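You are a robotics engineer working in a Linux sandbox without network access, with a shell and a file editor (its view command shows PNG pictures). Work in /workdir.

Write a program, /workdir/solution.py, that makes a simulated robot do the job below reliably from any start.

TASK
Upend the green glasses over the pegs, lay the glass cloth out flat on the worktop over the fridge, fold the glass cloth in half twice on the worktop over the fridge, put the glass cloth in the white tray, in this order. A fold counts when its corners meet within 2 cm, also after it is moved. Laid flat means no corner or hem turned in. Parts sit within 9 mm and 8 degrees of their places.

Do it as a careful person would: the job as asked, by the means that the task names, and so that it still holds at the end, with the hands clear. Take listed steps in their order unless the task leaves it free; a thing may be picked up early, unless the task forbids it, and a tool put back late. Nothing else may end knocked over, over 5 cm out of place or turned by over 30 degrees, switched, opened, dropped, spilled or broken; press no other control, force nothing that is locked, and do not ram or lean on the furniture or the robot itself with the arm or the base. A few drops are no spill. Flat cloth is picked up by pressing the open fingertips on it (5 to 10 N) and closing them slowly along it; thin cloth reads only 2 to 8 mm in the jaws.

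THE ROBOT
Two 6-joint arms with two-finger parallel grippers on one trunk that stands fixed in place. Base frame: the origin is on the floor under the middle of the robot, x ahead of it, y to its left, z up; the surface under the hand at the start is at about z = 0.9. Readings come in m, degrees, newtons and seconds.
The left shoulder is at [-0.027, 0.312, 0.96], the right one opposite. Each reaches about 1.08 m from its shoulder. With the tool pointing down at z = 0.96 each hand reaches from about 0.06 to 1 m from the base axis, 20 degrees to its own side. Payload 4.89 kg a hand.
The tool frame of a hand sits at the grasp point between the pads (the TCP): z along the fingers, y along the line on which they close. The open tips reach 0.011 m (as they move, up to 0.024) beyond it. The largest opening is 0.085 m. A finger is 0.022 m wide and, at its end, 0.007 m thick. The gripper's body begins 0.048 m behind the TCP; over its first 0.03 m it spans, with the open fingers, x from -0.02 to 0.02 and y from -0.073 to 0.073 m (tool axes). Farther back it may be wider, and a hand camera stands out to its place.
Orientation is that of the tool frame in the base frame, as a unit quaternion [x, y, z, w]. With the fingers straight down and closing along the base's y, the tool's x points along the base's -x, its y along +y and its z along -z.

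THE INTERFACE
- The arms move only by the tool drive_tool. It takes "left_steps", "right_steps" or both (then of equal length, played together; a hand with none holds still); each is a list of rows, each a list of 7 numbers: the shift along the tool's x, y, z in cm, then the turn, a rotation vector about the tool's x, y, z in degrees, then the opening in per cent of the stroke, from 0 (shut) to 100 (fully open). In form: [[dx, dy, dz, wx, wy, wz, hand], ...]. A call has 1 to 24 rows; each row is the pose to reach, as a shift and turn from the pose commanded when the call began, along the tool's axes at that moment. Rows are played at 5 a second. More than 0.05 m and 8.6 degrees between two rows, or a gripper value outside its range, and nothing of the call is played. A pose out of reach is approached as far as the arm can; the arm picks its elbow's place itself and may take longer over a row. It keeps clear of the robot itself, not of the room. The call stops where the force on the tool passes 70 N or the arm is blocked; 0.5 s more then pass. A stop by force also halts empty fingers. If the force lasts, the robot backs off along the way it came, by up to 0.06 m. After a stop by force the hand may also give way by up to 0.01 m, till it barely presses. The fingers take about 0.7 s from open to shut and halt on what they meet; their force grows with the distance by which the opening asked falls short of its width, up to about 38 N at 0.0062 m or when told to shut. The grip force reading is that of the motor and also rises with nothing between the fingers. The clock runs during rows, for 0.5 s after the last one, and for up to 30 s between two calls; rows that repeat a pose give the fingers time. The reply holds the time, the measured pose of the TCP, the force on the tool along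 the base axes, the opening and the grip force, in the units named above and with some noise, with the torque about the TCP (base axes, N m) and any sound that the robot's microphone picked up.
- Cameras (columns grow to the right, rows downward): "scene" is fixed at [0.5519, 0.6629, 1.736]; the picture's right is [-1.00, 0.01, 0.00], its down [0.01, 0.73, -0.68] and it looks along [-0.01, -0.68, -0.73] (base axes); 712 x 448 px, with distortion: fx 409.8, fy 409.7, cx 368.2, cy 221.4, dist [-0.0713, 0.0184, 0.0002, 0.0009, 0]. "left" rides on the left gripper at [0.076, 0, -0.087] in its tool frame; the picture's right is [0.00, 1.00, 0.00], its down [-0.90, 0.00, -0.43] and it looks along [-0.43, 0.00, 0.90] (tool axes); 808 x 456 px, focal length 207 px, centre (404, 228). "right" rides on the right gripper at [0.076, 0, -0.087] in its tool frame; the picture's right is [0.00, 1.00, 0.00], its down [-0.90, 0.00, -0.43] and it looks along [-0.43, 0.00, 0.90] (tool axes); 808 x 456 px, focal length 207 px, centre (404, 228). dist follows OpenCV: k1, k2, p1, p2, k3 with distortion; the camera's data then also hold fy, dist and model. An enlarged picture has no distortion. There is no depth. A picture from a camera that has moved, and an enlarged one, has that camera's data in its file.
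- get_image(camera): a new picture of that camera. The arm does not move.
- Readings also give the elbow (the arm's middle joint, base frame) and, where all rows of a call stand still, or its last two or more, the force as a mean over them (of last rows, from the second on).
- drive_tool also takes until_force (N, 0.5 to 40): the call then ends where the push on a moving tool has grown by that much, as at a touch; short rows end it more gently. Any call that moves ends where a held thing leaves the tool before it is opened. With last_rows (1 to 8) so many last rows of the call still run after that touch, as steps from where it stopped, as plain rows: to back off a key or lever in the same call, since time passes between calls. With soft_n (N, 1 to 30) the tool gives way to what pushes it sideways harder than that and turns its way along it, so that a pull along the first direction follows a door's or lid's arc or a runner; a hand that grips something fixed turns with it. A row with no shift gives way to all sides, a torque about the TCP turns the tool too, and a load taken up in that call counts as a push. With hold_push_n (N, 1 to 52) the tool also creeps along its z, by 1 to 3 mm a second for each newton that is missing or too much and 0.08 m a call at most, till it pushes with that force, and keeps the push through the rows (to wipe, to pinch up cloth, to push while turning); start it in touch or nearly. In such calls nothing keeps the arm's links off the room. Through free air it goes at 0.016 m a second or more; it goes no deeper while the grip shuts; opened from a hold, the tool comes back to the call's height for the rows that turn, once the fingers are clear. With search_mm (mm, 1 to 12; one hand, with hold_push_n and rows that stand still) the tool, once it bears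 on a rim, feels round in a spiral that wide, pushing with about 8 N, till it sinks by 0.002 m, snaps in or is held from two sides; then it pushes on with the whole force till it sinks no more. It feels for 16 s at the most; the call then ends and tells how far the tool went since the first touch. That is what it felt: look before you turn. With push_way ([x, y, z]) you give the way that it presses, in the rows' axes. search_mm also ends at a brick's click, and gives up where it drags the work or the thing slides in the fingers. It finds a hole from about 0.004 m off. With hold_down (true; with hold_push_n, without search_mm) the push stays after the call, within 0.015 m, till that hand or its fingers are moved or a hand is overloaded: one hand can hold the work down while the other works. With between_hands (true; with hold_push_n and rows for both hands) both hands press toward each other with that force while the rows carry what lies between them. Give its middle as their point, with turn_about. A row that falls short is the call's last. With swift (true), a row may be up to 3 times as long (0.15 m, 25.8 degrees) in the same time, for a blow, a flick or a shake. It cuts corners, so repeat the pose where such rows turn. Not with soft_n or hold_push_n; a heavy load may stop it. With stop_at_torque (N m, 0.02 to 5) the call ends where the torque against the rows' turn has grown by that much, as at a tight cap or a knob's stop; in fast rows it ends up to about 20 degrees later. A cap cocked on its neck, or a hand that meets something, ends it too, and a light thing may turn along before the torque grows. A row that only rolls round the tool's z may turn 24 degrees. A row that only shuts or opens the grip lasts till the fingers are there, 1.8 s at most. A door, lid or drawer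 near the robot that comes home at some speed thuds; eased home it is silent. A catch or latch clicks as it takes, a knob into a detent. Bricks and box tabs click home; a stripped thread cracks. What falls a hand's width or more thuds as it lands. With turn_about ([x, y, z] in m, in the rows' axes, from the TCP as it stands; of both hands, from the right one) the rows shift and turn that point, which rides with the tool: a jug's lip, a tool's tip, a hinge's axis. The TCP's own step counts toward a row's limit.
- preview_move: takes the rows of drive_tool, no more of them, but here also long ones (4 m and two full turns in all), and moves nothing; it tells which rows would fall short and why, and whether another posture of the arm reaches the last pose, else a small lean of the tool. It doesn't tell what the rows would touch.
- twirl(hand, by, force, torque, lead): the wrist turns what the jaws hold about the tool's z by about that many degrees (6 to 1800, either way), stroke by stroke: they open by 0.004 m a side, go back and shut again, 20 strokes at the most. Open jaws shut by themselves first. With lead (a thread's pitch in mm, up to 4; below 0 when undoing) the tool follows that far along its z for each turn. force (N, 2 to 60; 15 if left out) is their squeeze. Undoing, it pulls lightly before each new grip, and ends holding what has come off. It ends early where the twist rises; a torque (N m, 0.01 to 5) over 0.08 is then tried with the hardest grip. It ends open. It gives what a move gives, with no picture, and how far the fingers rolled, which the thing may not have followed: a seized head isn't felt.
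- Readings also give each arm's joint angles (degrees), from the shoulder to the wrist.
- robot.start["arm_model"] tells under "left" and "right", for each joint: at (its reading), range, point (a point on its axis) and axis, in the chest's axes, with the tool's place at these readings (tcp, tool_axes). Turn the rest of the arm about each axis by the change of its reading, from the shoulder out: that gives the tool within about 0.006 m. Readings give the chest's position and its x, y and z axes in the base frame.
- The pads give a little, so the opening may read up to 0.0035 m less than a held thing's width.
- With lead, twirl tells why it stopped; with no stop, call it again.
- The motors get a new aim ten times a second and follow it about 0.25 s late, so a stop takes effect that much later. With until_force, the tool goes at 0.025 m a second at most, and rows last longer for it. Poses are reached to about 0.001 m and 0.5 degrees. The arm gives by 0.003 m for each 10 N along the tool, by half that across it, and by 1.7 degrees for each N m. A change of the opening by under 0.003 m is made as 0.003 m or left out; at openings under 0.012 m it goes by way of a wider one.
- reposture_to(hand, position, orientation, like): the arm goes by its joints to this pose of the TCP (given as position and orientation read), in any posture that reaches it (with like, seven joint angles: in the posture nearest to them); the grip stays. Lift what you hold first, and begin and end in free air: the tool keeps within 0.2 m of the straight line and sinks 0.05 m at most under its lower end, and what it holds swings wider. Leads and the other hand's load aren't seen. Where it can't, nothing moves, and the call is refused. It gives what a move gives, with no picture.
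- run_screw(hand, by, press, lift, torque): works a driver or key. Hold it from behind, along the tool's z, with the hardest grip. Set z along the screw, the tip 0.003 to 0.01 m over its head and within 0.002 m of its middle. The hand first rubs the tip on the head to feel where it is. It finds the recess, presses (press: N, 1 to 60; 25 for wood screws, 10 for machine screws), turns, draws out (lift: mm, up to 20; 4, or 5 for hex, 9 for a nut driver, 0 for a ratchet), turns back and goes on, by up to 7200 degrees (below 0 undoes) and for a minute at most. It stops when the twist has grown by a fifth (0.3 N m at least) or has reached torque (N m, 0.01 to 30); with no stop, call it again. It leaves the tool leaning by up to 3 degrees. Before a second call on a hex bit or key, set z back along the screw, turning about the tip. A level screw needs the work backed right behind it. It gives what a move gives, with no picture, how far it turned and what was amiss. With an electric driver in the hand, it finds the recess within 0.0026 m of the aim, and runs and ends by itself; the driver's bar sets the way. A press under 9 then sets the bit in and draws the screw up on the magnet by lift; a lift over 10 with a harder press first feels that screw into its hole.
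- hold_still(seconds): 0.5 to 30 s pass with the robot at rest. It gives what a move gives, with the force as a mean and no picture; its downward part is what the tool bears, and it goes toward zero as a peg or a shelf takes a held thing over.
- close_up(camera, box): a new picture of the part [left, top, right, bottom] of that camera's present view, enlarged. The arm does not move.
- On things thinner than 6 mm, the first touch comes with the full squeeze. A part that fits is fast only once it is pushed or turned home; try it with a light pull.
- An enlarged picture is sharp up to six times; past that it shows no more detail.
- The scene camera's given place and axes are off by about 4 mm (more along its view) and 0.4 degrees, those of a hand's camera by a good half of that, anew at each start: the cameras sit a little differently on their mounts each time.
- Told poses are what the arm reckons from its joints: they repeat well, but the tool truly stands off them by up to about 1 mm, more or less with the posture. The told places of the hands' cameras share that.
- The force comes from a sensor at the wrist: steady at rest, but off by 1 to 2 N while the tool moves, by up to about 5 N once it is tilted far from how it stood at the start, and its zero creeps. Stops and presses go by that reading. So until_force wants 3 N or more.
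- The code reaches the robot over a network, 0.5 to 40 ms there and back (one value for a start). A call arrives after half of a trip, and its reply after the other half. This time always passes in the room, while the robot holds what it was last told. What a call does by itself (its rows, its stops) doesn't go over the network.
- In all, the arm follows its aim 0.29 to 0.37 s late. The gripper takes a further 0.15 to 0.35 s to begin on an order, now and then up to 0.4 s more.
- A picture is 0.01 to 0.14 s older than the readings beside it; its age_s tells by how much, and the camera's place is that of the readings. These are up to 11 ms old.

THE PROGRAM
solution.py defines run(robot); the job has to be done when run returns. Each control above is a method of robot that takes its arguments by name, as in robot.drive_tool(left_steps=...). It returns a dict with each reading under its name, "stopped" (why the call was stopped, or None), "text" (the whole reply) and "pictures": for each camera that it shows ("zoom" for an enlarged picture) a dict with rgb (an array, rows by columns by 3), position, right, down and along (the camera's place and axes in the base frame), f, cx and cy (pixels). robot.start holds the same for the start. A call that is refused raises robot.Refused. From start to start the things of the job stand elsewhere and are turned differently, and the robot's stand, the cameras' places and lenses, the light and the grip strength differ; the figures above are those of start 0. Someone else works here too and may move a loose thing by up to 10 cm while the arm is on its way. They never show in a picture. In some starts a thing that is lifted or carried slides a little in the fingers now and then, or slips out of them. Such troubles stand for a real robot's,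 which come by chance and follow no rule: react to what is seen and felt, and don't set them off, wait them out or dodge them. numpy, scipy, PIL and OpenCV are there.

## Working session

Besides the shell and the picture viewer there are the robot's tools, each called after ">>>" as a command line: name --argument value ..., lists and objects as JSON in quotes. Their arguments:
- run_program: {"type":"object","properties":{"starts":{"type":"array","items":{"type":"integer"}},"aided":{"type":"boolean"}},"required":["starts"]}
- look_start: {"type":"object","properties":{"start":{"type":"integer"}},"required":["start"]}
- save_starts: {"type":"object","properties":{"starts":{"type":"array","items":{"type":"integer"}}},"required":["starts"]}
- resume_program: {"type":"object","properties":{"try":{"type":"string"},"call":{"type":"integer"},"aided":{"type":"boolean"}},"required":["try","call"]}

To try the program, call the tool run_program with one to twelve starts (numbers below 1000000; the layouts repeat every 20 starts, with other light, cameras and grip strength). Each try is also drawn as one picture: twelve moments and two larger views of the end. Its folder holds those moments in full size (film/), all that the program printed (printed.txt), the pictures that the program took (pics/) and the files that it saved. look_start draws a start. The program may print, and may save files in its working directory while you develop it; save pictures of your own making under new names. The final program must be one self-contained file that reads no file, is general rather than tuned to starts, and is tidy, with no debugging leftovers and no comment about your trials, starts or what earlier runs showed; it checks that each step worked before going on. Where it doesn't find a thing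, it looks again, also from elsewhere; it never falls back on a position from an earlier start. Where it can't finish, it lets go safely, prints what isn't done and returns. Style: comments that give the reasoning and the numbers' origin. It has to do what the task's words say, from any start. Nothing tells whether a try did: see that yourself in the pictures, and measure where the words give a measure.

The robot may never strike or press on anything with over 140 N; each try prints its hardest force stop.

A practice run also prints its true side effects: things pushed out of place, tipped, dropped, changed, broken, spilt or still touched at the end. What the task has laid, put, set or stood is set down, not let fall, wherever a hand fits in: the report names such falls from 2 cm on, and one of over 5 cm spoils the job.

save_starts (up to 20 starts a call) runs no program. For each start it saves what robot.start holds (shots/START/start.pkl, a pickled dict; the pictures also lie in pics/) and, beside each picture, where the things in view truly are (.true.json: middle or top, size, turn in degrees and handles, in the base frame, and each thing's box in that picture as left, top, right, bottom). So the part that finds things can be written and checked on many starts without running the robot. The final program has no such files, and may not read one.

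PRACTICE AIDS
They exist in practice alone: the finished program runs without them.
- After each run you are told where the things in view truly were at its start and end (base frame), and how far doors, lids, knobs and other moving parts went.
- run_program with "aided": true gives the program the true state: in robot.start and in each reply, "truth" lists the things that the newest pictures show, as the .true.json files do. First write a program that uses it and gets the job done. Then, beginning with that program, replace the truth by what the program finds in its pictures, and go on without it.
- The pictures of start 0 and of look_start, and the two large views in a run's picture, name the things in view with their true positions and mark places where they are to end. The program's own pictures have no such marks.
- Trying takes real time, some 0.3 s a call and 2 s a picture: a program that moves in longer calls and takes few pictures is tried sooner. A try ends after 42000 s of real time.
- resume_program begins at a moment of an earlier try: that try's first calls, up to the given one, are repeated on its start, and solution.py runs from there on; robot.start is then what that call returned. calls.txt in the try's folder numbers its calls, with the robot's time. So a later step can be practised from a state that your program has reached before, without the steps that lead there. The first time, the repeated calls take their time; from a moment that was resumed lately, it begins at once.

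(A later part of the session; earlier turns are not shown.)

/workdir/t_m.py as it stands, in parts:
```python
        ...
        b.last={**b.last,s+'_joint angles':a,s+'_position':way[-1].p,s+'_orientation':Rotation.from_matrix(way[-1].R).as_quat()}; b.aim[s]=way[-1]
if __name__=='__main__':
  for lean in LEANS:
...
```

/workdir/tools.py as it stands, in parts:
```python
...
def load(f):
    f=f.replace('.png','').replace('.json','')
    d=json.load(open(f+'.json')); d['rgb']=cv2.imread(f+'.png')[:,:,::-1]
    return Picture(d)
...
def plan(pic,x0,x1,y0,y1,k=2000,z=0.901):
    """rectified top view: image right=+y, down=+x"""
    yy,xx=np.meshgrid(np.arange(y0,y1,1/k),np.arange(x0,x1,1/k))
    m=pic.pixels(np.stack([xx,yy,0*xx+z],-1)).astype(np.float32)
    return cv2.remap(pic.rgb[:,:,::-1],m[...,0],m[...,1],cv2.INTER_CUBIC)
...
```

```bash
cd /workdir; for s in 0 3 8 10; do echo "=== $s"; cut -c1-220 runs/036_start$s/log.txt | head -40; done
```

```text
=== 0
grip (90, 0.014, 0.044)
6 survey w 74 0
8 survey w 74 0
   seen (861,-260) -72.5 (676,-526) (672,-289) (638,-133) (680,-446) (690,-374) []
glass (690,-374) 0.03 70.0 0.0 peg 4 [ 0.035  0.    15.   ]
14 hover w 74 74 (-4,2,229) tilt 0
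15 hover w 74 74 (-2,3,120) tilt 0
38 rolled w 47 75 (1,1,-1) tilt 143
51 hub w 75 47 (13,1,50) tilt 179
54 over peg w 75 47 (13,2,51) tilt 179
   seat 0 [-0.9  0.7  0.3] True
66 survey w 75 0
69 survey w 75 0
   seen (861,-260) -72.5 (676,-526) (671,-289) (681,-446) (638,-133) []
glass (638,-133) 0.068 0.0 0.0 peg 4 [ 0.035  0.    15.   ]
71 hover w 75 74 (-2,6,227) tilt 0
72 hover w 75 74 (-1,6,119) tilt 0
94 rolled w 47 75 (0,1,1) tilt 142
107 hub w 74 47 (14,2,51) tilt 179
110 over peg w 74 47 (13,2,51) tilt 179
TROUBLE Trouble('the right hand fell short') 112
Traceback (most recent call last):
  File "solution.py", line 1253, in run
    G.upend_all(); say('filled',G.filled,len(G.standing))
    ~~~~~~~~~~~^^
  File "solution.py", line 817, in upend_all
    self.upend_one()
    ~~~~~~~~~~~~~~^^
  File "solution.py", line 807, in upend_one
    self.put(free[j], new_lean)
    ~~~~~~~~^^^^^^^^^^^^^^^^^^^
  File "solution.py", line 784, in put
    body.go(right=Pose(at(over.p, seat + PEG_TOP - BOARD_TOP + 0.025), over.R))
    ~~~~~~~^^^^^^^^^^^^^^^^^^^^^^^^^^^^^^^^^^^^^^^^^^^^^^^^^^^^^^^^^^^^^^^^^^^^
  File "solution.py", line 317, in go
    raise Trouble(stopped)
<run_path>.Trouble: the right hand fell short

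time: 111.6
left_position: [0.5168, 0.0695, 1.1992]
=== 3
grip (90, 0.014, 0.044)
6 survey w 74 0
8 survey w 74 0
   seen (872,-250) -78.8 (706,-533) (718,-447) (693,-336) (640,-272) (711,-92) []
glass (711,-92) 0.106 0.0 0.0 peg 4 [ 0.039  0.    15.   ]
12 hover w 74 74 (-2,1,229) tilt 0
13 hover w 74 74 (-2,1,120) tilt 0
35 rolled w 47 74 (-1,0,0) tilt 142
48 hub w 74 47 (14,-1,53) tilt 180
51 over peg w 74 47 (15,-0,52) tilt 180
   seat 1 [ 0.5 -0.4  0.3] True
64 survey w 74 0
66 survey w 74 0
   seen (872,-250) -78.8 (705,-533) (718,-447) (640,-272) (693,-336) []
glass (693,-336) 0.036 -30.0 0.0 peg 4 [ 0.039  0.    15.   ]
68 hover w 74 74 (-1,2,230) tilt 0
70 hover w 74 74 (-3,3,121) tilt 0
93 rolled w 47 74 (-0,-0,-1) tilt 142
106 hub w 74 47 (14,-1,53) tilt 179
110 over peg w 74 47 (15,-1,52) tilt 179
TROUBLE Trouble('the right hand fell short') 111
Traceback (most recent call last):
  File "solution.py", line 1253, in run
    G.upend_all(); say('filled',G.filled,len(G.standing))
    ~~~~~~~~~~~^^
  File "solution.py", line 817, in upend_all
    self.upend_one()
    ~~~~~~~~~~~~~~^^
  File "solution.py", line 807, in upend_one
    self.put(free[j], new_lean)
    ~~~~~~~~^^^^^^^^^^^^^^^^^^^
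  File "solution.py", line 784, in put
    body.go(right=Pose(at(over.p, seat + PEG_TOP - BOARD_TOP + 0.025), over.R))
    ~~~~~~~^^^^^^^^^^^^^^^^^^^^^^^^^^^^^^^^^^^^^^^^^^^^^^^^^^^^^^^^^^^^^^^^^^^^
  File "solution.py", line 317, in go
    raise Trouble(stopped)
<run_path>.Trouble: the right hand fell short

time: 111.2
left_position: [0.5171, 0.069, 1.1994]
=== 8
grip (0, 0.024, 0.064)
6 survey w 74 0
8 survey w 74 0
   seen (880,-254) -71.3 (702,-438) (725,-355) (668,-530) (734,-260) (693,-169) []
glass (693,-169) 0.03 -10.0 0.0 peg 4 [ 0.038  0.    25.   ]
13 hover w 74 74 (3,1,229) tilt 0
15 hover w 74 74 (3,1,120) tilt 0
TROUBLE Trouble('stopped in row 4 (right hand): the held thing left the tool; the commanded pose is now the measured one') 22
Traceback (most recent call last):
  File "solution.py", line 1253, in run
    G.upend_all(); say('filled',G.filled,len(G.standing))
    ~~~~~~~~~~~^^
  File "solution.py", line 817, in upend_all
    self.upend_one()
    ~~~~~~~~~~~~~~^^
  File "solution.py", line 805, in upend_one
    if self.take(self.standing.pop(i), yaw, lean):
       ~~~~~~~~~^^^^^^^^^^^^^^^^^^^^^^^^^^^^^^^^^
  File "solution.py", line 748, in take
    body.go(right=[on.shifted(0.02 * Z), Pose(at(xy, CARRY), R), Pose(HUB, down(0, lean))])
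    ~~~~~~~^^^^^^^^^^^^^^^^^^^^^^^^^^^^^^^^^^^^^^^^^^^^^^^^^^^^^^^^^^^^^^^^^^^^^^^^^^^^^^^^
  File "solution.py", line 317, in go
    raise Trouble(stopped)
<run_path>.Trouble: stopped in row 4 (right hand): the held thing left the tool; the commanded pose is now the measured one

time: 21.9
left_position: [0.5173, 0.0695, 1.1985]
left_orientation: [0.515, 0.736, -0.252, 0.36]
left_contact_force: [-3.7, 1.5, -0.9]
left_ft_torque: [-0.32, -0.35, 0.28]
left_width: 0.0743
left_gripper_force: 0.0
left_joint angles: [5.3, -8.8, 0.0, 110.8, 130.9, 44.6, -52.2]
left_elbow: [-0.006, 
22 trouble L(521,58,289)w74 R(694,-170,228)w37 T 0.28 (364,-347,1) (594,-361,3) (588,-199,1) (357,-215,1) 
=== 10
grip (0, 0.024, 0.064)
6 survey w 74 0
8 survey w 74 0
   seen (863,-293) -70.4 (709,-336) (640,-262) (638,-113) (713,-405) (669,-507) []
glass (713,-405) 0.029 -80.0 0.0 peg 4 [  0.038 -20.     25.   ]
13 hover w 74 74 (-1,2,229) tilt 0
14 hover w 74 74 (-3,1,120) tilt 0
38 rolled w 46 74 (-2,1,1) tilt 142
51 hub w 75 46 (26,-0,50) tilt 180
55 over peg w 75 46 (26,-1,50) tilt 180
   seat 3 [-0.2  0.2  0.3] True
67 survey w 75 0
69 survey w 75 0
   seen (863,-293) -70.4 (639,-113) (709,-336) (640,-262) (669,-507) []
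glass (669,-507) 0.034 -50.0 35.0 peg 4 [  0.038 -20.     25.   ]
72 hover w 75 74 (130,1,191) tilt 0
74 hover w 75 74 (68,-0,101) tilt 0
97 rolled w 46 74 (3,0,4) tilt 142
111 hub w 75 46 (22,-0,44) tilt 180
114 over peg w 75 46 (24,-0,48) tilt 179
TROUBLE Trouble('the right hand fell short') 116
Traceback (most recent call last):
  File "solution.py", line 1253, in run
    G.upend_all(); say('filled',G.filled,len(G.standing))
    ~~~~~~~~~~~^^
  File "solution.py", line 817, in upend_all
    self.upend_one()
    ~~~~~~~~~~~~~~^^
  File "solution.py", line 807, in upend_one
    self.put(free[j], new_lean)
    ~~~~~~~~^^^^^^^^^^^^^^^^^^^
  File "solution.py", line 784, in put
    body.go(right=Pose(at(over.p, seat + PEG_TOP - BOARD_TOP + 0.025), over.R))
    ~~~~~~~^^^^^^^^^^^^^^^^^^^^^^^^^^^^^^^^^^^^^^^^^^^^^^^^^^^^^^^^^^^^^^^^^^^^
  File "solution.py", line 317, in go
    raise Trouble(stopped)
<run_path>.Trouble: the right hand fell short

time: 115.6
left_position: [0.5162, 0.069, 1.1995]
```

```bash
cd /workdir && for s in 4 5; do echo "=== $s"; cut -c1-200 runs/036_start$s/log.txt | sed -n '1,/== flat/p' | head -70; done
```

```text
=== 4
grip (90, 0.014, 0.044)
6 survey w 74 0
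9 survey w 74 0
   seen (800,-300) -80.1 (632,-138) (704,-545) (635,-255) (642,-338) []
glass (635,-255) 0.03 -60.0 0.0 peg 4 [  0.03 -40.    15.  ]
13 hover w 74 74 (1,2,229) tilt 0
14 hover w 74 74 (-1,1,120) tilt 0
18 survey w 74 0
20 survey w 74 0
   seen (800,-300) -80.1 (632,-138) (704,-545) (635,-255) (642,-338) []
glass (635,-255) 0.03 -60.0 0.0 peg 4 [  0.03 -40.    15.  ]
24 hover w 74 74 (2,3,229) tilt 0
25 hover w 74 74 (-1,1,120) tilt 0
29 survey w 74 0
32 survey w 74 0
   seen (800,-300) -80.1 (632,-138) (634,-255) (704,-545) (642,-338) []
glass (704,-545) 0.032 -80.0 43.0 peg 4 [  0.03 -40.    15.  ]
36 hover w 74 74 (161,2,163) tilt 0
40 survey w 74 0
43 survey w 74 0
   seen (800,-300) -80.1 (632,-138) (634,-255) (704,-545) (642,-338) []
glass (704,-545) 0.032 -80.0 43.0 peg 4 [  0.03 -40.    15.  ]
47 hover w 74 74 (161,2,163) tilt 0
51 survey w 74 0
54 survey w 74 0
   seen (800,-300) -80.1 (633,-138) (635,-255) (704,-545) (643,-338) (668,-435) []
glass (668,-435) 0.03 -30.0 15.0 peg 2 [0.092 0.    0.   ]
57 hover w 74 74 (58,3,222) tilt 0
58 hover w 74 74 (29,-0,116) tilt 0
62 survey w 74 0
64 survey w 74 0
   seen (800,-300) -80.1 (632,-138) (704,-545) (635,-255) (642,-338) []
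glass (635,-255) 0.03 -60.0 0.0 peg 4 [  0.03 -40.    15.  ]
68 hover w 74 74 (0,2,229) tilt 0
69 hover w 74 74 (-2,1,120) tilt 0
73 survey w 74 0
76 survey w 74 0
   seen (800,-300) -80.1 (632,-138) (704,-545) (634,-255) (642,-338) []
glass (634,-255) 0.032 -60.0 0.0 peg 4 [  0.03 -40.    15.  ]
79 hover w 74 74 (1,3,229) tilt 0
80 hover w 74 74 (-1,1,120) tilt 0
84 survey w 74 0
87 survey w 74 0
   seen (800,-300) -80.1 (632,-138) (635,-255) (704,-545) (643,-338) []
glass (704,-545) 0.032 -80.0 43.0 peg 4 [  0.03 -40.    15.  ]
91 hover w 74 74 (160,3,164) tilt 0
95 survey w 74 0
98 survey w 74 0
   seen (800,-300) -80.1 (632,-138) (704,-545) (635,-255) (642,-338) (667,-435) []
glass (635,-255) 0.03 -60.0 0.0 peg 2 [0.094 0.    0.   ]
101 hover w 74 74 (1,3,229) tilt 0
102 hover w 74 74 (-1,1,120) tilt 0
106 survey w 74 0
109 survey w 74 0
   seen (800,-300) -80.1 (632,-138) (635,-255) (704,-545) (643,-338) (667,-435) []
glass (667,-435) 0.03 -30.0 15.0 peg 2 [0.092 0.    0.   ]
111 hover w 74 74 (57,3,221) tilt 0
113 hover w 74 74 (29,0,116) tilt 0
filled [] 4
== flat
=== 5
grip (0, 0.024, 0.064)
6 survey w 74 0
9 survey w 74 0
   seen (781,-286) -85.4 (669,-118) (701,-558) (679,-293) (669,-444) (661,-364) []
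glass (669,-118) 0.083 0.0 0.0 peg 2 [0.065 0.    0.   ]
13 hover w 74 74 (2,0,230) tilt 0
14 hover w 74 74 (1,1,120) tilt 0
36 rolled w 46 74 (-0,1,1) tilt 142
49 hub w 75 46 (-1,-0,53) tilt 180
52 over peg w 75 46 (-1,0,58) tilt 180
   seat 4 [0.8 0.3 2. ] True
63 survey w 75 0
66 survey w 75 0
   seen (781,-286) -85.4 (701,-558) (661,-364) (669,-444) (679,-293) [2]
glass (661,-364) 0.031 70.0 0.0 peg 4 [  0.037 -30.     15.   ]
69 hover w 75 74 (-1,1,229) tilt 0
71 hover w 75 74 (-2,0,120) tilt 0
94 rolled w 46 74 (-0,-0,-0) tilt 142
106 hub w 74 46 (13,0,53) tilt 179
110 over peg w 74 46 (13,1,53) tilt 179
   seat 2 [ 1.3 -0.7  0. ] True
122 survey w 74 0
124 survey w 74 0
   seen (781,-286) -85.4 (701,-558) (669,-444) (679,-293) [2, 4]
glass (669,-444) 0.033 -40.0 15.0 peg 3 [  0.03 -80.     0.  ]
127 hover w 74 74 (60,1,222) tilt 0
129 hover w 74 74 (32,0,116) tilt 0
151 rolled w 47 74 (-1,1,0) tilt 141
164 hub w 75 47 (0,0,55) tilt 179
167 over peg w 75 47 (0,0,56) tilt 179
   seat 3 [ 0.  -0.7  1.2] True
181 survey w 75 0
183 survey w 75 0
   seen (781,-286) -85.4 (701,-558) (678,-291) [2, 4, 3]
glass (701,-558) 0.027 -90.0 43.0 peg 0 [0.054 0.    0.   ]
188 hover w 75 74 (158,-2,167) tilt 0
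193 survey w 75 0
195 survey w 75 0
   seen (781,-286) -85.4 (701,-558) (678,-291) [2, 4, 3]
glass (701,-558) 0.027 -90.0 43.0 peg 0 [0.054 0.    0.   ]
199 hover w 75 75 (158,-2,167) tilt 0
204 survey w 75 0
207 survey w 75 0
   seen (781,-286) -85.4 (701,-558) (678,-290) [2, 4, 3]
glass (701,-558) 0.027 -90.0 43.0 peg 0 [0.054 0.    0.   ]
211 hover w 75 74 (158,-2,167) tilt 0
216 survey w 75 0
218 survey w 75 0
   seen (781,-286) -85.4 (701,-558) (678,-291) [2, 4, 3]
glass (701,-558) 0.027 -90.0 43.0 peg 0 [0.054 0.    0.   ]
223 hover w 75 74 (158,-3,167) tilt 0
228 survey w 75 0
230 survey w 75 0
   seen (781,-286) -85.4 (701,-558) (678,-290) [2, 4, 3]
glass (701,-558) 0.027 -90.0 43.0 peg 0 [0.054 0.    0.   ]
235 hover w 75 74 (158,-1,168) tilt 0
240 survey w 75 0
242 survey w 75 0
   seen (781,-286) -85.4 (701,-558) (678,-290) [2, 4, 3]
glass (701,-558) 0.027 -90.0 43.0 peg 0 [0.054 0.    0.   ]
247 hover w 75 74 (157,-3,168) tilt 0
252 survey w 75 0
254 survey w 75 0
   seen (781,-286) -85.4 (701,-558) (678,-290) [2, 4, 3]
glass (701,-558) 0.027 -90.0 43.0 peg 0 [0.054 0.    0.   ]
259 hover w 75 74 (158,-2,167) tilt 0
filled [2, 4, 3] 1
== flat
```

```bash
cd /workdir; cat tools.py gl.py | head -120; ls runs/036_start0/pics | head -40; ls runs/036_start4/pics | head -30
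```

```text
import json,glob,pickle,sys,cv2,numpy as np
ns={}
for f in sorted(glob.glob('/workdir/src/*.py')): exec(compile(open(f).read(),f,'exec'),ns)
globals().update({k:v for k,v in ns.items() if not k.startswith('__')})
def load(f):
    f=f.replace('.png','').replace('.json','')
    d=json.load(open(f+'.json')); d['rgb']=cv2.imread(f+'.png')[:,:,::-1]
    return Picture(d)
def draw(im,pic,pts,col=(0,255,255),k=1,closed=True):
    px=(pic.pixels(pts)+0.5)*k-0.5
    cv2.polylines(im,[np.round(px*16).astype(np.int32)],closed,col,1,cv2.LINE_AA,4)
def ring(c,r,n=40):
    a=np.linspace(0,2*np.pi,n,endpoint=False); return np.array(c)+r*np.c_[np.cos(a),np.sin(a),0*a]
def big(pic,k=2):
    return cv2.resize(pic.rgb[:,:,::-1],None,fx=k,fy=k,interpolation=cv2.INTER_CUBIC)
def truth(s):
    T={}
    for c in ['scene','right','left']:
        for t in json.load(open(f'/workdir/shots/{s%20}/pics/000_{c}.true.json'))['things']:
            T[t['name']+str(t.get('centre',''))]=t
    T=list(T.values())
    return dict(glasses=np.array([t['centre'] for t in T if 'juice' in t['name']]),board=[t for t in T if t['name']=='peg board'][0],tray=[t for t in T if t['name']=='white tray'][0])
def plan(pic,x0,x1,y0,y1,k=2000,z=0.901):
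    """rectified top view: image right=+y, down=+x"""
    yy,xx=np.meshgrid(np.arange(y0,y1,1/k),np.arange(x0,x1,1/k))
    m=pic.pixels(np.stack([xx,yy,0*xx+z],-1)).astype(np.float32)
    return cv2.remap(pic.rgb[:,:,::-1],m[...,0],m[...,1],cv2.INTER_CUBIC)
def pics(run,kind=''):
    return [f for f in sorted(glob.glob(f'/workdir/runs/{run:03d}_*/pics/*{kind}*.png'),key=lambda f:int(f.split('/')[-1].split('_')[0]))]
from tools import *
def dataset(run,s):
    F=sorted([f for f in glob.glob(f'runs/{run:03d}_start{s}/pics/*.png') if not f.split('/')[-1].startswith('000')],key=lambda f:int(f.split('/')[-1].split('_')[0]))
    D=[json.loads(l) for l in open(f'runs/{run:03d}_start{s}/truth.jsonl')]
    assert len(F)==len(D),(len(F),len(D))
    for f,d in zip(F,D):
        d['f']=f
    return D
def picture(d):
    p=load(d['f']); k='L' if '_left' in d['f'] else 'R'
    h=Pose(d[k][0],d[k][1]); balls=hand_balls(min(STROKE,d[k][2])); p.hide(h.p+balls[:,:3]@h.R.T,balls[:,3]+.003); return p
000_left.json
000_left.png
000_right.json
000_right.png
000_scene.json
000_scene.png
004_zoom.json
004_zoom.png
006_zoom.json
006_zoom.png
009_right.json
009_right.png
011_right.json
011_right.png
025_right.json
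025_right.png
034_right.json
034_right.png
036_right.json
036_right.png
044_zoom.json
044_zoom.png
046_zoom.json
046_zoom.png
048_right.json
048_right.png
051_right.json
051_right.png
064_right.json
064_right.png
074_right.json
074_right.png
076_right.json
076_right.png
078_scene.json
078_scene.png
000_left.json
000_left.png
000_right.json
000_right.png
000_scene.json
000_scene.png
004_zoom.json
004_zoom.png
006_zoom.json
006_zoom.png
009_right.json
009_right.png
011_right.json
011_right.png
015_zoom.json
015_zoom.png
017_zoom.json
017_zoom.png
020_right.json
020_right.png
022_right.json
022_right.png
026_zoom.json
026_zoom.png
028_zoom.json
028_zoom.png
031_right.json
031_right.png
034_zoom.json
034_zoom.png
```

```bash
cd /workdir && for s in 1 2; do echo "=== $s"; cut -c1-230 runs/036_start$s/log.txt | sed -n '/== flat/,$p' | grep -v '^  File\|^    [a-zA-Z~]' | head -70; done
```

```text
=== 1
== flat
   S 0.243 (134,226,145,230) (367,-347)53L60
309 survey L(550,210,315)w0 R(541,-140,306)w0 T 0.28 (364,-347,1) (594,-361,3) (588,-199,1) (357,-215,1) 
   dent 8 -20
   S 0.439 (177,288,180,281) (345,-261)59L91 (619,-172)145S78 (639,-55)161L41 (328,-84)-27S55
322 survey L(550,210,316)w0 R(540,-140,306)w0 T 0.47 (346,-262,1) (620,-174,3) (638,-52,9) (358,-102,1) 
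   dent 17 -58
   option False (0, 180) 18 0.073
   tip (619,-172) (618,-174)
   tip (345,-261) (348,-259)
338 pinched L(606,-164,1)w3 R(356,-248,2)w2 T 0.49 (355,-248,1) (607,-164,7) (642,-48,9) (357,-107,1) 
   span 0.389 [-0.5 -2.6  0.3] [-0.2  2.5  0. ]
349 hang L(502,289,357)w3 R(500,-108,357)w2 T 0.14 (500,-107,356) (501,290,364) (488,319,82) (483,-116,83) 
356 laid L(691,285,7)w3 R(689,-106,7)w2 T 0.99 (689,-106,7) (690,287,14) (400,320,4) (399,-119,1) 
   S 0.969 (479,305,423,273) (414,-93)51S86 (719,-112)131L91 (425,342)-47L34
362 survey L(550,210,315)w0 R(539,-140,306)w0 T 1.0 (720,-108,6) (723,315,5) (423,345,4) (411,-94,1) 
   dent 21 -30
   option True (0, 0) 88 0.114
   tip (425,342) (402,361)
   tip (414,-93) (412,-93)
   mishap a corner of the cloth is not where it was
   S 0.97 (480,305,422,274) (414,-93)50S89 (719,-112)131L90 (455,364)-32S20 (425,342)-47L31
375 survey L(550,211,316)w0 R(540,-140,306)w0 T 1.0 (720,-108,6) (723,315,5) (423,345,4) (411,-94,1) 
   dent 22 -30
   option True (0, 0) 88 0.114
   tip (425,342) (401,361)
   tip (414,-93) (412,-93)
   mishap a corner of the cloth is not where it was
   S 0.971 (480,306,422,274) (414,-94)51S89 (720,-112)132L69 (425,342)-49L34
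388 survey L(550,211,315)w0 R(539,-140,306)w0 T 1.0 (720,-108,6) (723,315,5) (423,345,4) (411,-94,1) 
   dent 22 -30
   option True (0, 0) 88 0.114
   tip (425,342) (395,359)
   tip (414,-94) (412,-93)
   mishap a corner of the cloth is not where it was
   S 0.974 (480,306,422,271) (414,-94)51S89 (720,-112)133L77 (425,342)-47L28
400 survey L(550,211,315)w0 R(540,-140,306)w0 T 1.0 (720,-108,6) (723,315,5) (423,345,4) (411,-94,1) 
   dent 23 -31
   option False (0, 180) -4 0.056
   tip (720,-112) (716,-109)
   tip (414,-94) (414,-93)
418 pinched L(706,-98,1)w4 R(424,-84,2)w2 T 0.99 (711,-93,12) (725,299,9) (426,332,4) (424,-84,1) 
   span 0.282 [-0.7 -4.6  0.2] [-0.3  3.8  0. ]
424 hang L(497,237,354)w2 R(502,-54,356)w2 T 0.21 (485,246,361) (561,201,9) (379,-43,3) (504,-52,356) 
433 laid L(772,273,7)w2 R(769,-14,5)w2 T 0.96 (761,283,14) (384,278,9) (357,-23,3) (771,-12,5) 
   S 0.914 (301,423,315,385) (359,-24)42L88 (786,-37)132S59 (772,282)-129L89
440 survey L(551,211,315)w0 R(539,-142,305)w0 T 0.99 (808,278,8) (384,278,9) (357,-23,3) (782,-21,1) 
   dent 11 -14
   option False (0, 180) -2 0.089
   tip (786,-37) (773,-35)
   tip (359,-24) (359,-22)
456 pinched L(765,-22,1)w2 R(370,-15,2)w2 T 0.98 (810,268,5) (383,267,9) (369,-14,3) (774,-15,1) 
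   span 0.41 [ 0.1 -3.   0. ] [-0.5  2.6  0.2]
463 hang L(500,299,357)w2 R(501,-119,356)w2 T 0.12 (483,347,67) (498,-82,51) (500,-119,357) (491,308,357) 
470 laid L(691,295,7)w2 R(690,-117,8)w1 T 0.99 (394,334,3) (403,-97,9) (689,-118,9) (682,304,7) 
TROUBLE Trouble('the cloth does not come flat') 473
Traceback (most recent call last):
<run_path>.Trouble: the cloth does not come flat

time: 473.2
left_position: [0.7169, 0.3225, 0.9287]
left_orientation: [0.389, 0.921, 0.002, 0.001]
left_contact_force: [0.0, -0.4, 0.1]
left_ft_torque: [0.05, -0.01, -0.03]
left_width: 0.0304
left_gripper_force: 0.1
left_joint angles: [-3.1, 27.4, 0.0, 87.8, 115.3, 90.2, -49.0]
left_elbow: [0.2558, 
473 trouble L(717,323,5)w30 R(716,-144,5)w30 T 1.0 (394,334,3) (403,-97,9) (702,-115,7) (696,308,1) 
=== 2
== flat
   S 0.249 (130,224,147,231) (367,-343)48L61
306 survey L(548,211,313)w0 R(539,-141,306)w0 T 0.28 (364,-347,1) (594,-361,3) (588,-199,1) (357,-215,1) 
   dent 5 -22
   S 0.402 (239,202,211,184) (408,-227)81L98 (603,-173)137S62 (639,-76)148L33 (330,-78)-9S51
319 survey L(548,210,314)w0 R(540,-141,303)w0 T 0.43 (411,-230,1) (603,-179,3) (637,-74,10) (350,-90,1) 
   dent 39 -59
   option False (0, 180) 15 0.033
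   tip (603,-173) (603,-178)
   tip (408,-227) (407,-226)
335 pinched L(597,-170,1)w3 R(409,-212,1)w2 T 0.45 (412,-212,1) (596,-172,3) (640,-73,9) (350,-90,1) 
   span 0.393 [ 0.6 -3.1 -0.7] [ 0.4  2.4 -1.3]
349 hang L(500,290,360)w3 R(500,-111,360)w2 T 0.15 (502,-109,361) (500,290,362) (482,315,84) (481,-121,89) 
356 laid L(690,287,6)w3 R(691,-107,7)w2 T 1.0 (694,-105,9) (691,287,8) (400,311,2) (409,-127,1) 
   S 0.943 (433,300,395,315) (413,-123)53S89 (715,-125)135L93 (404,310)-45L89
363 survey L(549,211,316)w0 R(540,-140,306)w0 T 1.0 (716,-127,1) (700,289,1) (402,310,1) (409,-128,1) 
   dent 10 -28
   option True (0, 0) 91 0.108
   tip (404,310) (382,324)
   tip (413,-123) (410,-127)
   mishap a corner of the cloth is not where it was
   S 0.944 (433,300,395,316) (413,-123)52S89 (715,-125)135L93 (404,310)-45L89
376 survey L(550,210,316)w0 R(541,-140,306)w0 T 1.0 (716,-127,1) (700,289,1) (402,310,1) (409,-128,1) 
   dent 10 -28
   option True (0, 0) 91 0.108
   tip (404,310) (382,323)
   tip (413,-123) (410,-127)
   mishap a corner of the cloth is not where it was
   S 0.945 (432,298,397,317) (413,-124)52S90 (715,-126)134L93 (403,310)-45L89
388 survey L(550,210,315)w0 R(540,-140,306)w0 T 1.0 (716,-127,1) (700,289,1) (402,310,1) (409,-128,1) 
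   dent 9 -28
   option True (0, 0) 91 0.108
   tip (403,310) (382,325)
   tip (413,-124) (410,-126)
   mishap a corner of the cloth is not where it was
   S 0.945 (433,298,397,316) (413,-124)53S89 (715,-125)135L93 (404,310)-45L89
400 survey L(550,211,315)w0 R(540,-140,306)w0 T 1.0 (716,-127,1) (700,289,1) (402,310,1) (409,-128,1) 
   dent 9 -28
   option True (0, 0) 91 0.108
   tip (404,310) (384,325)
   tip (413,-124) (410,-127)
412 pinched L(394,316,1)w0 R(420,-114,0)w2 T 0.98 (709,-128,1) (689,293,8) (392,316,0) (420,-114,1) 
   mishap the cloth is not in the fingers
   S 0.62 (300,215,380,297) (432,88)41S42 (635,14)121L77 (411,389)-45L88
422 survey L(551,211,311)w0 R(540,-140,303)w0 T 0.81 (636,12,1) (700,402,6) (419,505,1) (440,83,1) 
   dent 13 -13
   option True (0, 180) 120 0.13
   tip (411,389) (412,449)
   tip (635,14) (633,14)
   mishap a corner of the cloth is not where it was
TROUBLE Trouble('the cloth does not come flat') 427
Traceback (most recent call last):
<run_path>.Trouble: the cloth does not come flat

time: 426.9
left_position: [0.425, 0.3755, 1.0043]
left_orientation: [-0.384, 0.923, 0.001, -0.001]
left_contact_force: [0.8, -0.3, 0.3]
left_mean force: [0.76, -0.32, 0.08]
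left_ft_torque: [0.05, 0.12, 0.01]
left_width: 0.0445
left_gripper_force: 0.1
left_joint angles: [-14.4, -17.9, 0.0, 125.4, 10
427 trouble L(425,376,82)w44 R(625,29,81)w44 T 0.81 (636,12,1) (700,402,6) (419,505,1) (440,83,1) 
```

```bash
cd /workdir && ls runs/036_start2/pics | grep png | tail -42 | tr '\n' ' '; echo; ls runs/036_start1/pics | grep png | tail -52 | tr '\n' ' '; cat mont.py
```

```text
210_left.png 211_right.png 214_scene.png 218_scene.png 221_scene.png 225_zoom.png 226_zoom.png 227_scene.png 229_left.png 230_right.png 232_left.png 233_right.png 236_zoom.png 237_zoom.png 238_scene.png 240_left.png 241_right.png 243_left.png 244_right.png 247_zoom.png 248_zoom.png 249_scene.png 251_left.png 252_right.png 254_left.png 255_right.png 258_zoom.png 259_zoom.png 260_scene.png 262_left.png 263_right.png 265_left.png 266_right.png 269_scene.png 274_zoom.png 275_zoom.png 276_scene.png 278_left.png 279_right.png 281_left.png 282_right.png 284_scene.png 
204_zoom.png 205_zoom.png 206_scene.png 208_left.png 209_right.png 211_left.png 212_right.png 215_scene.png 218_scene.png 221_scene.png 225_zoom.png 226_zoom.png 227_scene.png 229_left.png 230_right.png 232_left.png 233_right.png 236_zoom.png 237_zoom.png 238_scene.png 240_left.png 241_right.png 243_left.png 244_right.png 247_zoom.png 248_zoom.png 249_scene.png 251_left.png 252_right.png 254_left.png 255_right.png 258_zoom.png 259_zoom.png 260_scene.png 262_left.png 263_right.png 265_left.png 266_right.png 269_scene.png 272_scene.png 275_scene.png 279_zoom.png 280_zoom.png 281_scene.png 283_left.png 284_right.png 286_left.png 287_right.png 290_scene.png 293_scene.png 296_scene.png 299_scene.png import sys,cv2,numpy as np
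# mont.py out cols scale files...
out,cols,scale=sys.argv[1],int(sys.argv[2]),float(sys.argv[3])
ims=[]
for f in sys.argv[4:]:
    im=cv2.imread(f)
    im=cv2.resize(im,None,fx=scale,fy=scale,interpolation=cv2.INTER_AREA if scale<1 else cv2.INTER_CUBIC)
    cv2.putText(im,f.split('/')[-1][:-4],(4,14),0,0.45,(0,255,255),1); ims.append(im)
h=max(i.shape[0] for i in ims); w=max(i.shape[1] for i in ims)
ims=[cv2.copyMakeBorder(i,0,h-i.shape[0],0,w-i.shape[1],0) for i in ims]
while len(ims)%cols: ims.append(ims[0]*0)
cv2.imwrite(out,np.vstack([np.hstack(ims[i:i+cols]) for i in range(0,len(ims),cols)]))
```

```bash
cd /workdir && P=runs/036_start2/pics; python mont.py v/a.png 2 0.9 $P/225_zoom.png $P/226_zoom.png $P/229_left.png $P/232_left.png runs/036_start1/pics/225_zoom.png runs/036_start1/pics/232_left.png
```

```text
(no output)
```

View /workdir/v/a.png

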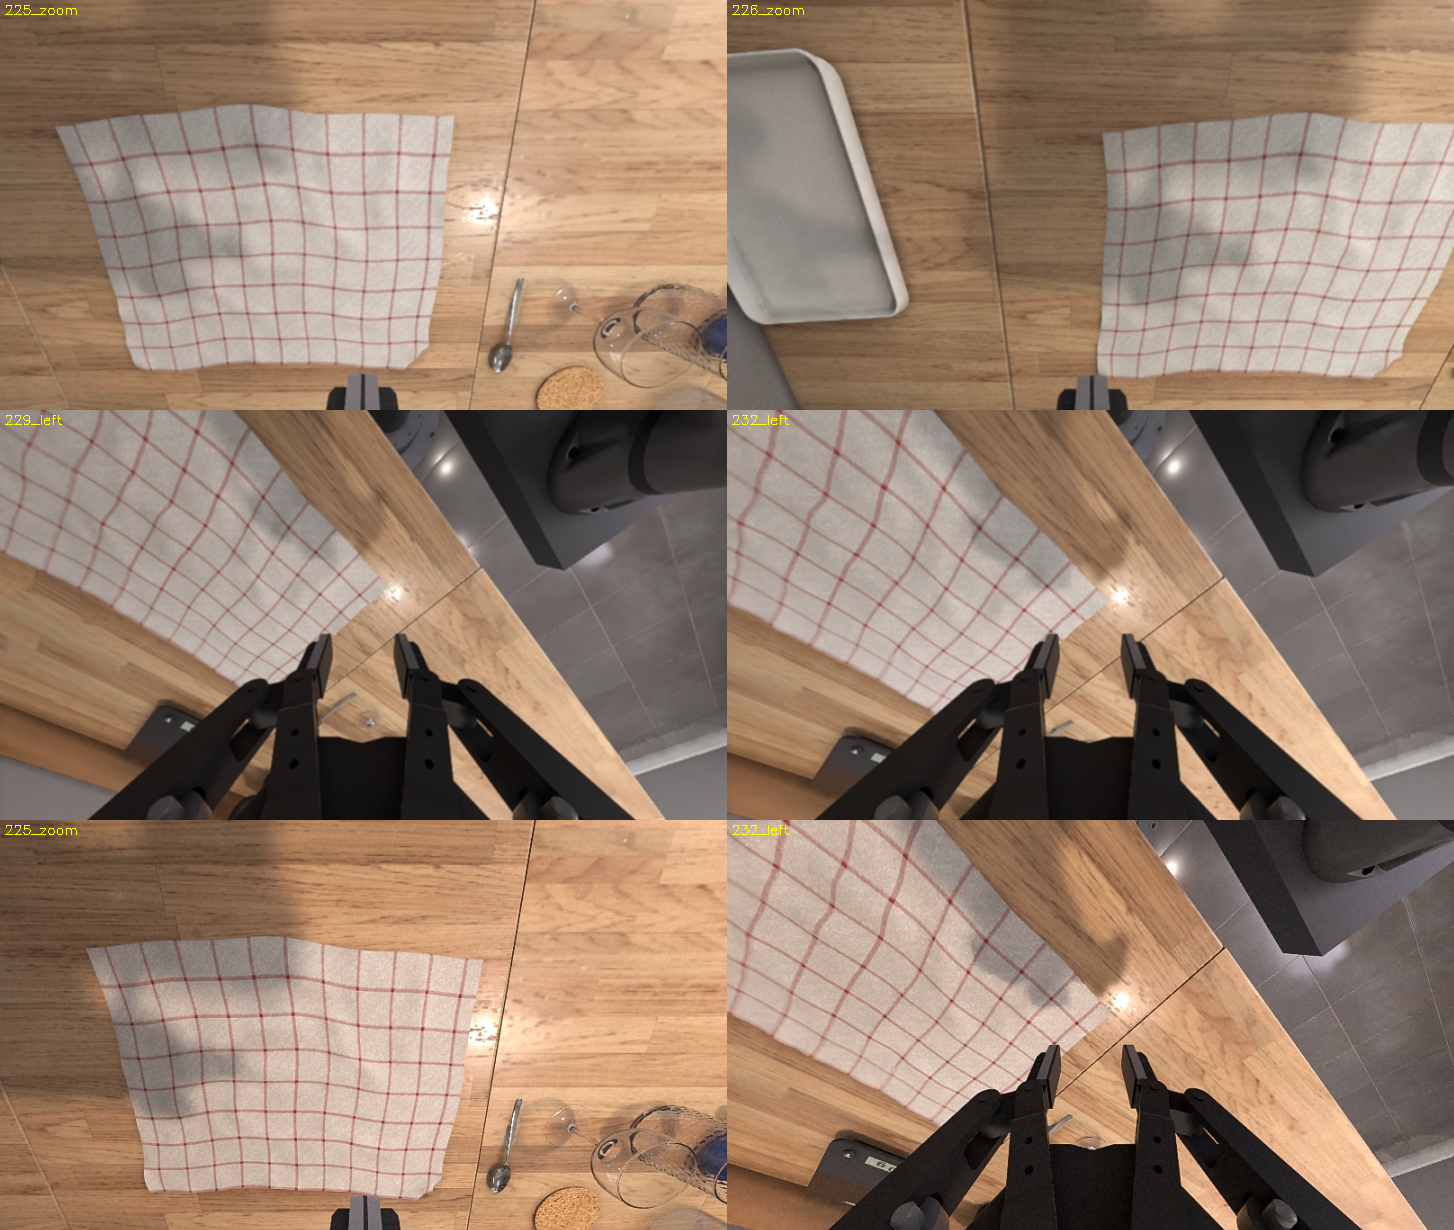

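```bash
cd /workdir && for s in 9 5 7 11 4; do echo "=== $s"; cut -c1-170 runs/036_start$s/log.txt | sed -n '/== flat/,/TROUBLE/p' | grep -v 'tip\|hang\|pinched\|dent' | sed 's/L([^)]*)w[0-9]* R([^)]*)w[0-9]* //' | awk '!/mishap a corner/' | head -34; done
```

```text
=== 9
== flat
   S 0.255 (131,225,160,224) (366,-348)49L55 (590,-360)136S89 (578,-201)-128S37
306 survey T 0.28 (364,-347,1) (594,-361,3) (588,-199,1) (357,-215,1) 
   S 0.369 (202,220,163,235) (363,-173)49L84 (585,-191)128S43
318 survey T 0.38 (367,-171,1) (592,-188,3) (637,-91,9) (351,-75,1) 
   S 0.436 (479,266,484,56) (366,-88)25S75 (633,-97)146L72
348 survey T 0.44 (502,303,20) (371,-86,3) (638,-90,8) (464,80,1) 
   option False (0, 180) -2 0.031
   span 0.274 [ 0.5 -1.9 -0.6] [ 0.6  2.  -0.1]
374 laid T 0.98 (361,-30,17) (772,-4,12) (769,271,20) (366,276,1) 
   S 0.928 (309,429,297,402) (360,-42)39L89 (776,264)-137L88 (372,269)-40S89
381 survey T 1.0 (372,-39,17) (795,-30,5) (813,265,9) (377,267,1) 
   option True (0, 0) -1 0.051
   mishap the left hand fell short
   S 0.928 (311,412,314,404) (361,-42)39L92 (777,264)-137L88 (372,269)-40S88
391 survey T 1.0 (372,-39,17) (795,-30,5) (813,265,9) (377,267,1) 
   option True (0, 0) -1 0.051
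   mishap the left hand fell short
   S 0.928 (311,411,315,402) (361,-43)40L93 (776,264)-138L88 (372,269)-40S89
400 survey T 1.0 (372,-39,17) (795,-30,5) (813,265,9) (377,267,1) 
   option True (0, 0) -1 0.051
   mishap the left hand fell short
   S 0.929 (311,412,313,406) (361,-42)39L88 (779,264)-139L89 (372,269)-40S88
409 survey T 1.0 (372,-39,17) (795,-30,5) (813,265,9) (377,267,1) 
   option True (0, 0) -1 0.051
   mishap the left hand fell short
TROUBLE Trouble('the cloth does not come flat') 414
    print('== flat'); S=W.lay_flat(); peek(b,S)
                        ~~~~~~~~~~^^
  File "solution.py", line 1098, in lay_flat
    raise Trouble("the cloth does not come flat")
<run_path>.Trouble: the cloth does not come flat

time: 414.2
=== 5
== flat
   S 0.245 (132,225,151,229) (370,-347)50L71 (587,-197)-131S42 (455,-191)-109L30
268 survey T 0.28 (364,-347,1) (594,-360,3) (588,-198,1) (357,-215,1) 
   S 0.426 (171,218,213,266) (397,-227)79L89 (608,-172)136S89 (328,-72)-16S55
281 survey T 0.45 (397,-228,1) (607,-172,3) (644,-59,9) (352,-85,1) 
   option False (180, 0) 14 0.035
   span 0.369 [-0.5 -2.7 -0.2] [0.3 3.  0. ]
313 laid T 0.85 (702,-106,29) (693,277,35) (447,326,5) (416,-105,1) 
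   S 0.916 (493,276,429,248) (414,-103)52S89 (715,308)-140S49 (448,329)-74L48
329 survey T 0.92 (689,-123,1) (714,305,5) (447,327,4) (411,-105,1) 
   option True (0, 0) 86 0.115
   span 0.381 [-0.7 -4.2 -0.1] [0.2 4.1 0.4]
357 laid T 0.86 (629,-142,1) (634,298,1) (355,289,23) (360,-102,30) 
   S 0.912 (410,302,439,306) (325,-113)53S56 (626,-146)124L94 (636,297)-130S90 (330,297)-44L65
372 survey T 0.94 (626,-144,1) (636,296,1) (334,294,13) (323,-111,3) 
   option False (0, 0) 89 0.105
   span 0.398 [-0.2 -4.2 -0.3] [ 0.6  4.6 -0.5]
397 laid T 0.86 (699,-117,24) (693,298,25) (454,308,5) (423,-116,3) 
   S 0.929 (505,298,417,265) (425,-119)60S56 (724,-113)128L71 (719,307)-132S75
417 survey T 0.92 (726,-108,1) (721,305,1) (454,308,6) (423,-116,4) 
   option False (0, 0) 91 0.084
   span 0.373 [-1.4 -4.6 -0.2] [ 0.7  4.4 -0.5]
445 laid T 0.85 (705,-120,12) (691,284,25) (417,318,12) (428,-120,2) 
   S 0.91 (510,289,401,262) (450,-122)65S61 (719,299)-133S70 (416,319)-45L68
462 survey T 0.91 (736,-93,5) (716,298,6) (418,315,13) (448,-120,3) 
   option True (0, 0) 94 0.12
   span 0.39 [-0.3 -6.4  0.2] [-0.3  6.4 -0.1]
486 laid T 0.87 (631,-143,7) (628,296,1) (348,302,32) (357,-114,10) 
   S 0.893 (391,309,441,307) (324,-112)41S88 (632,-149)125L63 (625,296)-126S83
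500 survey T 0.93 (630,-144,7) (626,295,1) (326,275,20) (323,-110,1) 
   option False (0, 0) 91 0.099
   span 0.395 [-1.  -5.6  0.3] [0.9 5.5 0.3]
525 laid T 0.89 (703,-128,26) (703,303,11) (410,313,13) (423,-119,1) 
TROUBLE Trouble('the cloth does not come flat') 536
=== 7
== flat
   S 0.24 (132,225,147,223) (367,-350)54L52
310 survey T 0.28 (364,-347,1) (594,-361,3) (588,-199,1) (357,-215,1) 
   S 0.46 (180,275,188,305) (393,-302)75L100 (629,-165)150S88 (640,-39)173L40
323 survey T 0.49 (395,-300,1) (636,-158,3) (642,-29,9) (354,-148,1) 
   option False (180, 0) 31 0.087
   span 0.363 [-1.4 -0.8 -0.2] [ 0.2  1.4 -0.2]
351 laid T 0.86 (707,-108,26) (703,282,10) (432,336,1) (416,-103,1) 
   S 0.901 (441,307,403,308) (412,-109)53S90 (423,332)-50L68
368 survey T 0.92 (712,-109,24) (730,276,5) (429,335,1) (416,-103,1) 
   option True (0, 0) 88 0.114
   span 0.409 [-0.7 -2.2  0.2] [-0.2  2.3  0.2]
406 laid T 0.9 (628,-155,12) (653,281,2) (365,291,8) (357,-120,7) 
   S 0.914 (408,298,438,313) (329,-128)45S81 (627,-162)131L68 (644,276)-134S75 (331,281)-40L89
418 survey T 0.94 (630,-155,13) (650,281,2) (337,283,1) (335,-123,1) 
   option False (0, 0) 88 0.072
   span 0.399 [-0.6 -2.7  0. ] [-0.6  3.   0. ]
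443 laid T 0.91 (704,-128,26) (698,301,11) (398,314,1) (417,-125,2) 
   S 0.905 (440,308,407,312) (421,-130)54S91 (712,283)-136S70 (400,310)-47L89
459 survey T 0.94 (732,-112,9) (719,288,2) (406,312,1) (425,-126,1) 
   option True (0, 0) 93 0.113
   mishap the cloth is not in the fingers
   S 0.841 (341,292,443,309) (697,-151)128L73 (702,291)-132S76 (392,289)-43L90
481 survey T 0.88 (697,-142,7) (708,296,2) (397,290,1) (427,-49,3) 
   option True (0, 180) 124 0.039
   span 0.535 [-0.7 -2.5  0.2] [-0.3  2.1 -0.1]
506 laid T 0.46 (350,-193,27) (554,164,11) (351,365,11) (550,6,18) 
   S 0.563 (537,279,186,288) (545,1)170L57 (551,164)-169S77
522 survey T 0.59 (316,-182,6) (553,166,11) (317,360,1) (550,6,18) 
TROUBLE Trouble('the cloth does not come flat') 552
    print('== flat'); S=W.lay_flat(); peek(b,S)
                        ~~~~~~~~~~^^
  File "solution.py", line 1098, in lay_flat
    raise Trouble("the cloth does not come flat")
=== 11
== flat
   S 0.254 (132,226,160,226) (368,-346)49L53 (592,-359)132S86 (452,-191)-108L30
309 survey T 0.28 (364,-347,1) (594,-360,3) (588,-198,1) (357,-215,1) 
   S 0.406 (212,229,182,245) (333,-74)-14S39 (368,-196)56L90 (597,-185)133S89
322 survey T 0.42 (369,-198,1) (601,-183,3) (646,-67,10) (355,-86,1) 
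   option False (180, 0) 3 0.016
   span 0.374 [-0.3 -2.6  0.6] [-0.3  2.3  0. ]
354 laid T 0.86 (699,-108,31) (708,290,21) (440,323,1) (415,-111,1) 
   S 0.919 (483,270,430,258) (411,-111)53S90 (711,301)-130S70 (438,325)-77L57
369 survey T 0.93 (683,-129,1) (716,301,1) (440,324,2) (413,-111,1) 
   option True (0, 0) 87 0.114
   mishap the cloth is not in the fingers
   S 0.637 (362,95,428,277) (587,-112)93L83 (706,302)-129S70
390 survey T 0.67 (592,-111,1) (711,302,1) (435,301,12) (432,91,1) 
   option False (0, 0) 74 0.127
   span 0.39 [-1.1 -4.2  0.6] [ 0.   2.5 -0.3]
416 laid T 0.83 (705,-119,18) (696,294,26) (456,320,6) (420,-104,1) 
   S 0.886 (423,297,425,279) (417,-104)49S89
433 survey T 0.9 (702,-118,1) (728,302,2) (458,321,5) (420,-104,1) 
   S 0.397 (389,250,434,65) (633,87)-137S62
465 survey T 0.39 (442,55,16) (636,88,1) (367,25,1) (511,324,12) 
   S 0.283 (416,150,362,63)
492 survey T 0.26 (491,-16,1) (484,312,2) (485,47,25) (528,201,1) 
TROUBLE Trouble('the cloth does not come flat') 501
    print('== flat'); S=W.lay_flat(); peek(b,S)
                        ~~~~~~~~~~^^
  File "solution.py", line 1098, in lay_flat
    raise Trouble("the cloth does not come flat")
<run_path>.Trouble: the cloth does not come flat

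time: 501.3
left_position: [0.5268, 0.3601, 0.9994]
left_orientation: [0.789, 0.614, -0.003, 0.0]
left_contact_force: [-0.3, -0.4, -0.3]
=== 4
== flat
   S 0.248 (135,231,144,231) (362,-352)54L51 (581,-198)-130S38
122 survey T 0.28 (364,-347,1) (594,-361,3) (588,-199,1) (357,-215,1) 
   S 0.381 (166,235,188,249) (359,-205)64L54 (594,-186)131S54 (337,-40)-31S52
135 survey T 0.41 (366,-205,1) (599,-186,3) (600,-128,1) (359,-57,1) 
   option False (0, 180) 5 0.041
   S 0.381 (166,235,186,250) (359,-206)64L90 (594,-186)130S55 (337,-39)-32S52
147 survey T 0.41 (366,-205,1) (599,-186,3) (600,-128,1) (359,-57,1) 
   option False (0, 180) 5 0.041
   S 0.38 (166,234,187,248) (359,-206)64L92 (593,-185)130S55 (338,-41)-33S51
160 survey T 0.41 (366,-205,1) (599,-186,3) (600,-128,1) (359,-57,1) 
   option False (0, 180) 5 0.04
   S 0.38 (166,235,187,249) (360,-206)65L51 (594,-185)131S54 (337,-41)-30S53
172 survey T 0.41 (366,-205,1) (599,-186,3) (600,-128,1) (359,-57,1) 
   option False (0, 180) 5 0.04
   S 0.381 (166,235,188,247) (360,-205)64L91 (593,-185)130S55 (338,-39)-33S50
185 survey T 0.41 (366,-205,1) (599,-186,3) (600,-128,1) (359,-57,1) 
   option False (0, 180) 5 0.04
   S 0.38 (166,235,187,249) (361,-205)64L55 (594,-185)130S55 (337,-40)-32S51
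198 survey T 0.41 (366,-205,1) (599,-186,3) (600,-128,1) (359,-57,1) 
   option False (0, 180) 5 0.04
TROUBLE Trouble('the cloth does not come flat') 205
    print('== flat'); S=W.lay_flat(); peek(b,S)
                        ~~~~~~~~~~^^
  File "solution.py", line 1098, in lay_flat
    raise Trouble("the cloth does not come flat")
<run_path>.Trouble: the cloth does not come flat

time: 205.1
left_position: [0.5815, -0.1692, 1.0075]
left_orientation: [0.938, 0.347, 0.0, -0.002]
left_contact_force: [-0.8, 0.2, -0.2]
left_mean force: [-0.76, 0.04, -0.17]
left_ft_torque: [-0.03, -0.1, 0.0]
```

```bash
cd /workdir && cat > t_v.py <<'E'
from tools import *
import re
def surveys(run,s):
    F=[f for f in sorted(glob.glob(f'runs/{run:03d}_start{s}/pics/*_zoom.png'),key=lambda f:int(f.split('/')[-1].split('_')[0]))]
    out=[]
    for a,b in zip(F,F[1:]):
        na,nb=[int(f.split('/')[-1].split('_')[0]) for f in (a,b)]
        if nb==na+1:
            pa,pb=load(a),load(b)
            if pa.p[1]>0.15 and pb.p[1]<0 and pa.K[0,0]<400: out.append((na,pa,pb))
    return out
if __name__=='__main__':
    rows=[]
    for s,i in ((1,2),(2,2),(6,2),(9,3),(1,6),(5,2),(5,3),(7,3)):
        n,a,b=surveys(36,s)[i]
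        L=plan(a,.3,.84,.1,.39,k=1000); R=plan(b,.3,.84,-.2,.1,k=1000)
        im=np.hstack([R,L]); cv2.putText(im,f's{s} #{n}',(4,14),0,.5,(0,255,255),1); rows.append(im)
    cv2.imwrite('v/a.png',cv2.resize(np.vstack([np.hstack(rows[:4]),np.hstack(rows[4:])]),None,fx=.8,fy=.8,interpolation=cv2.INTER_AREA))
E
python t_v.py
```

```text
(no output)
```

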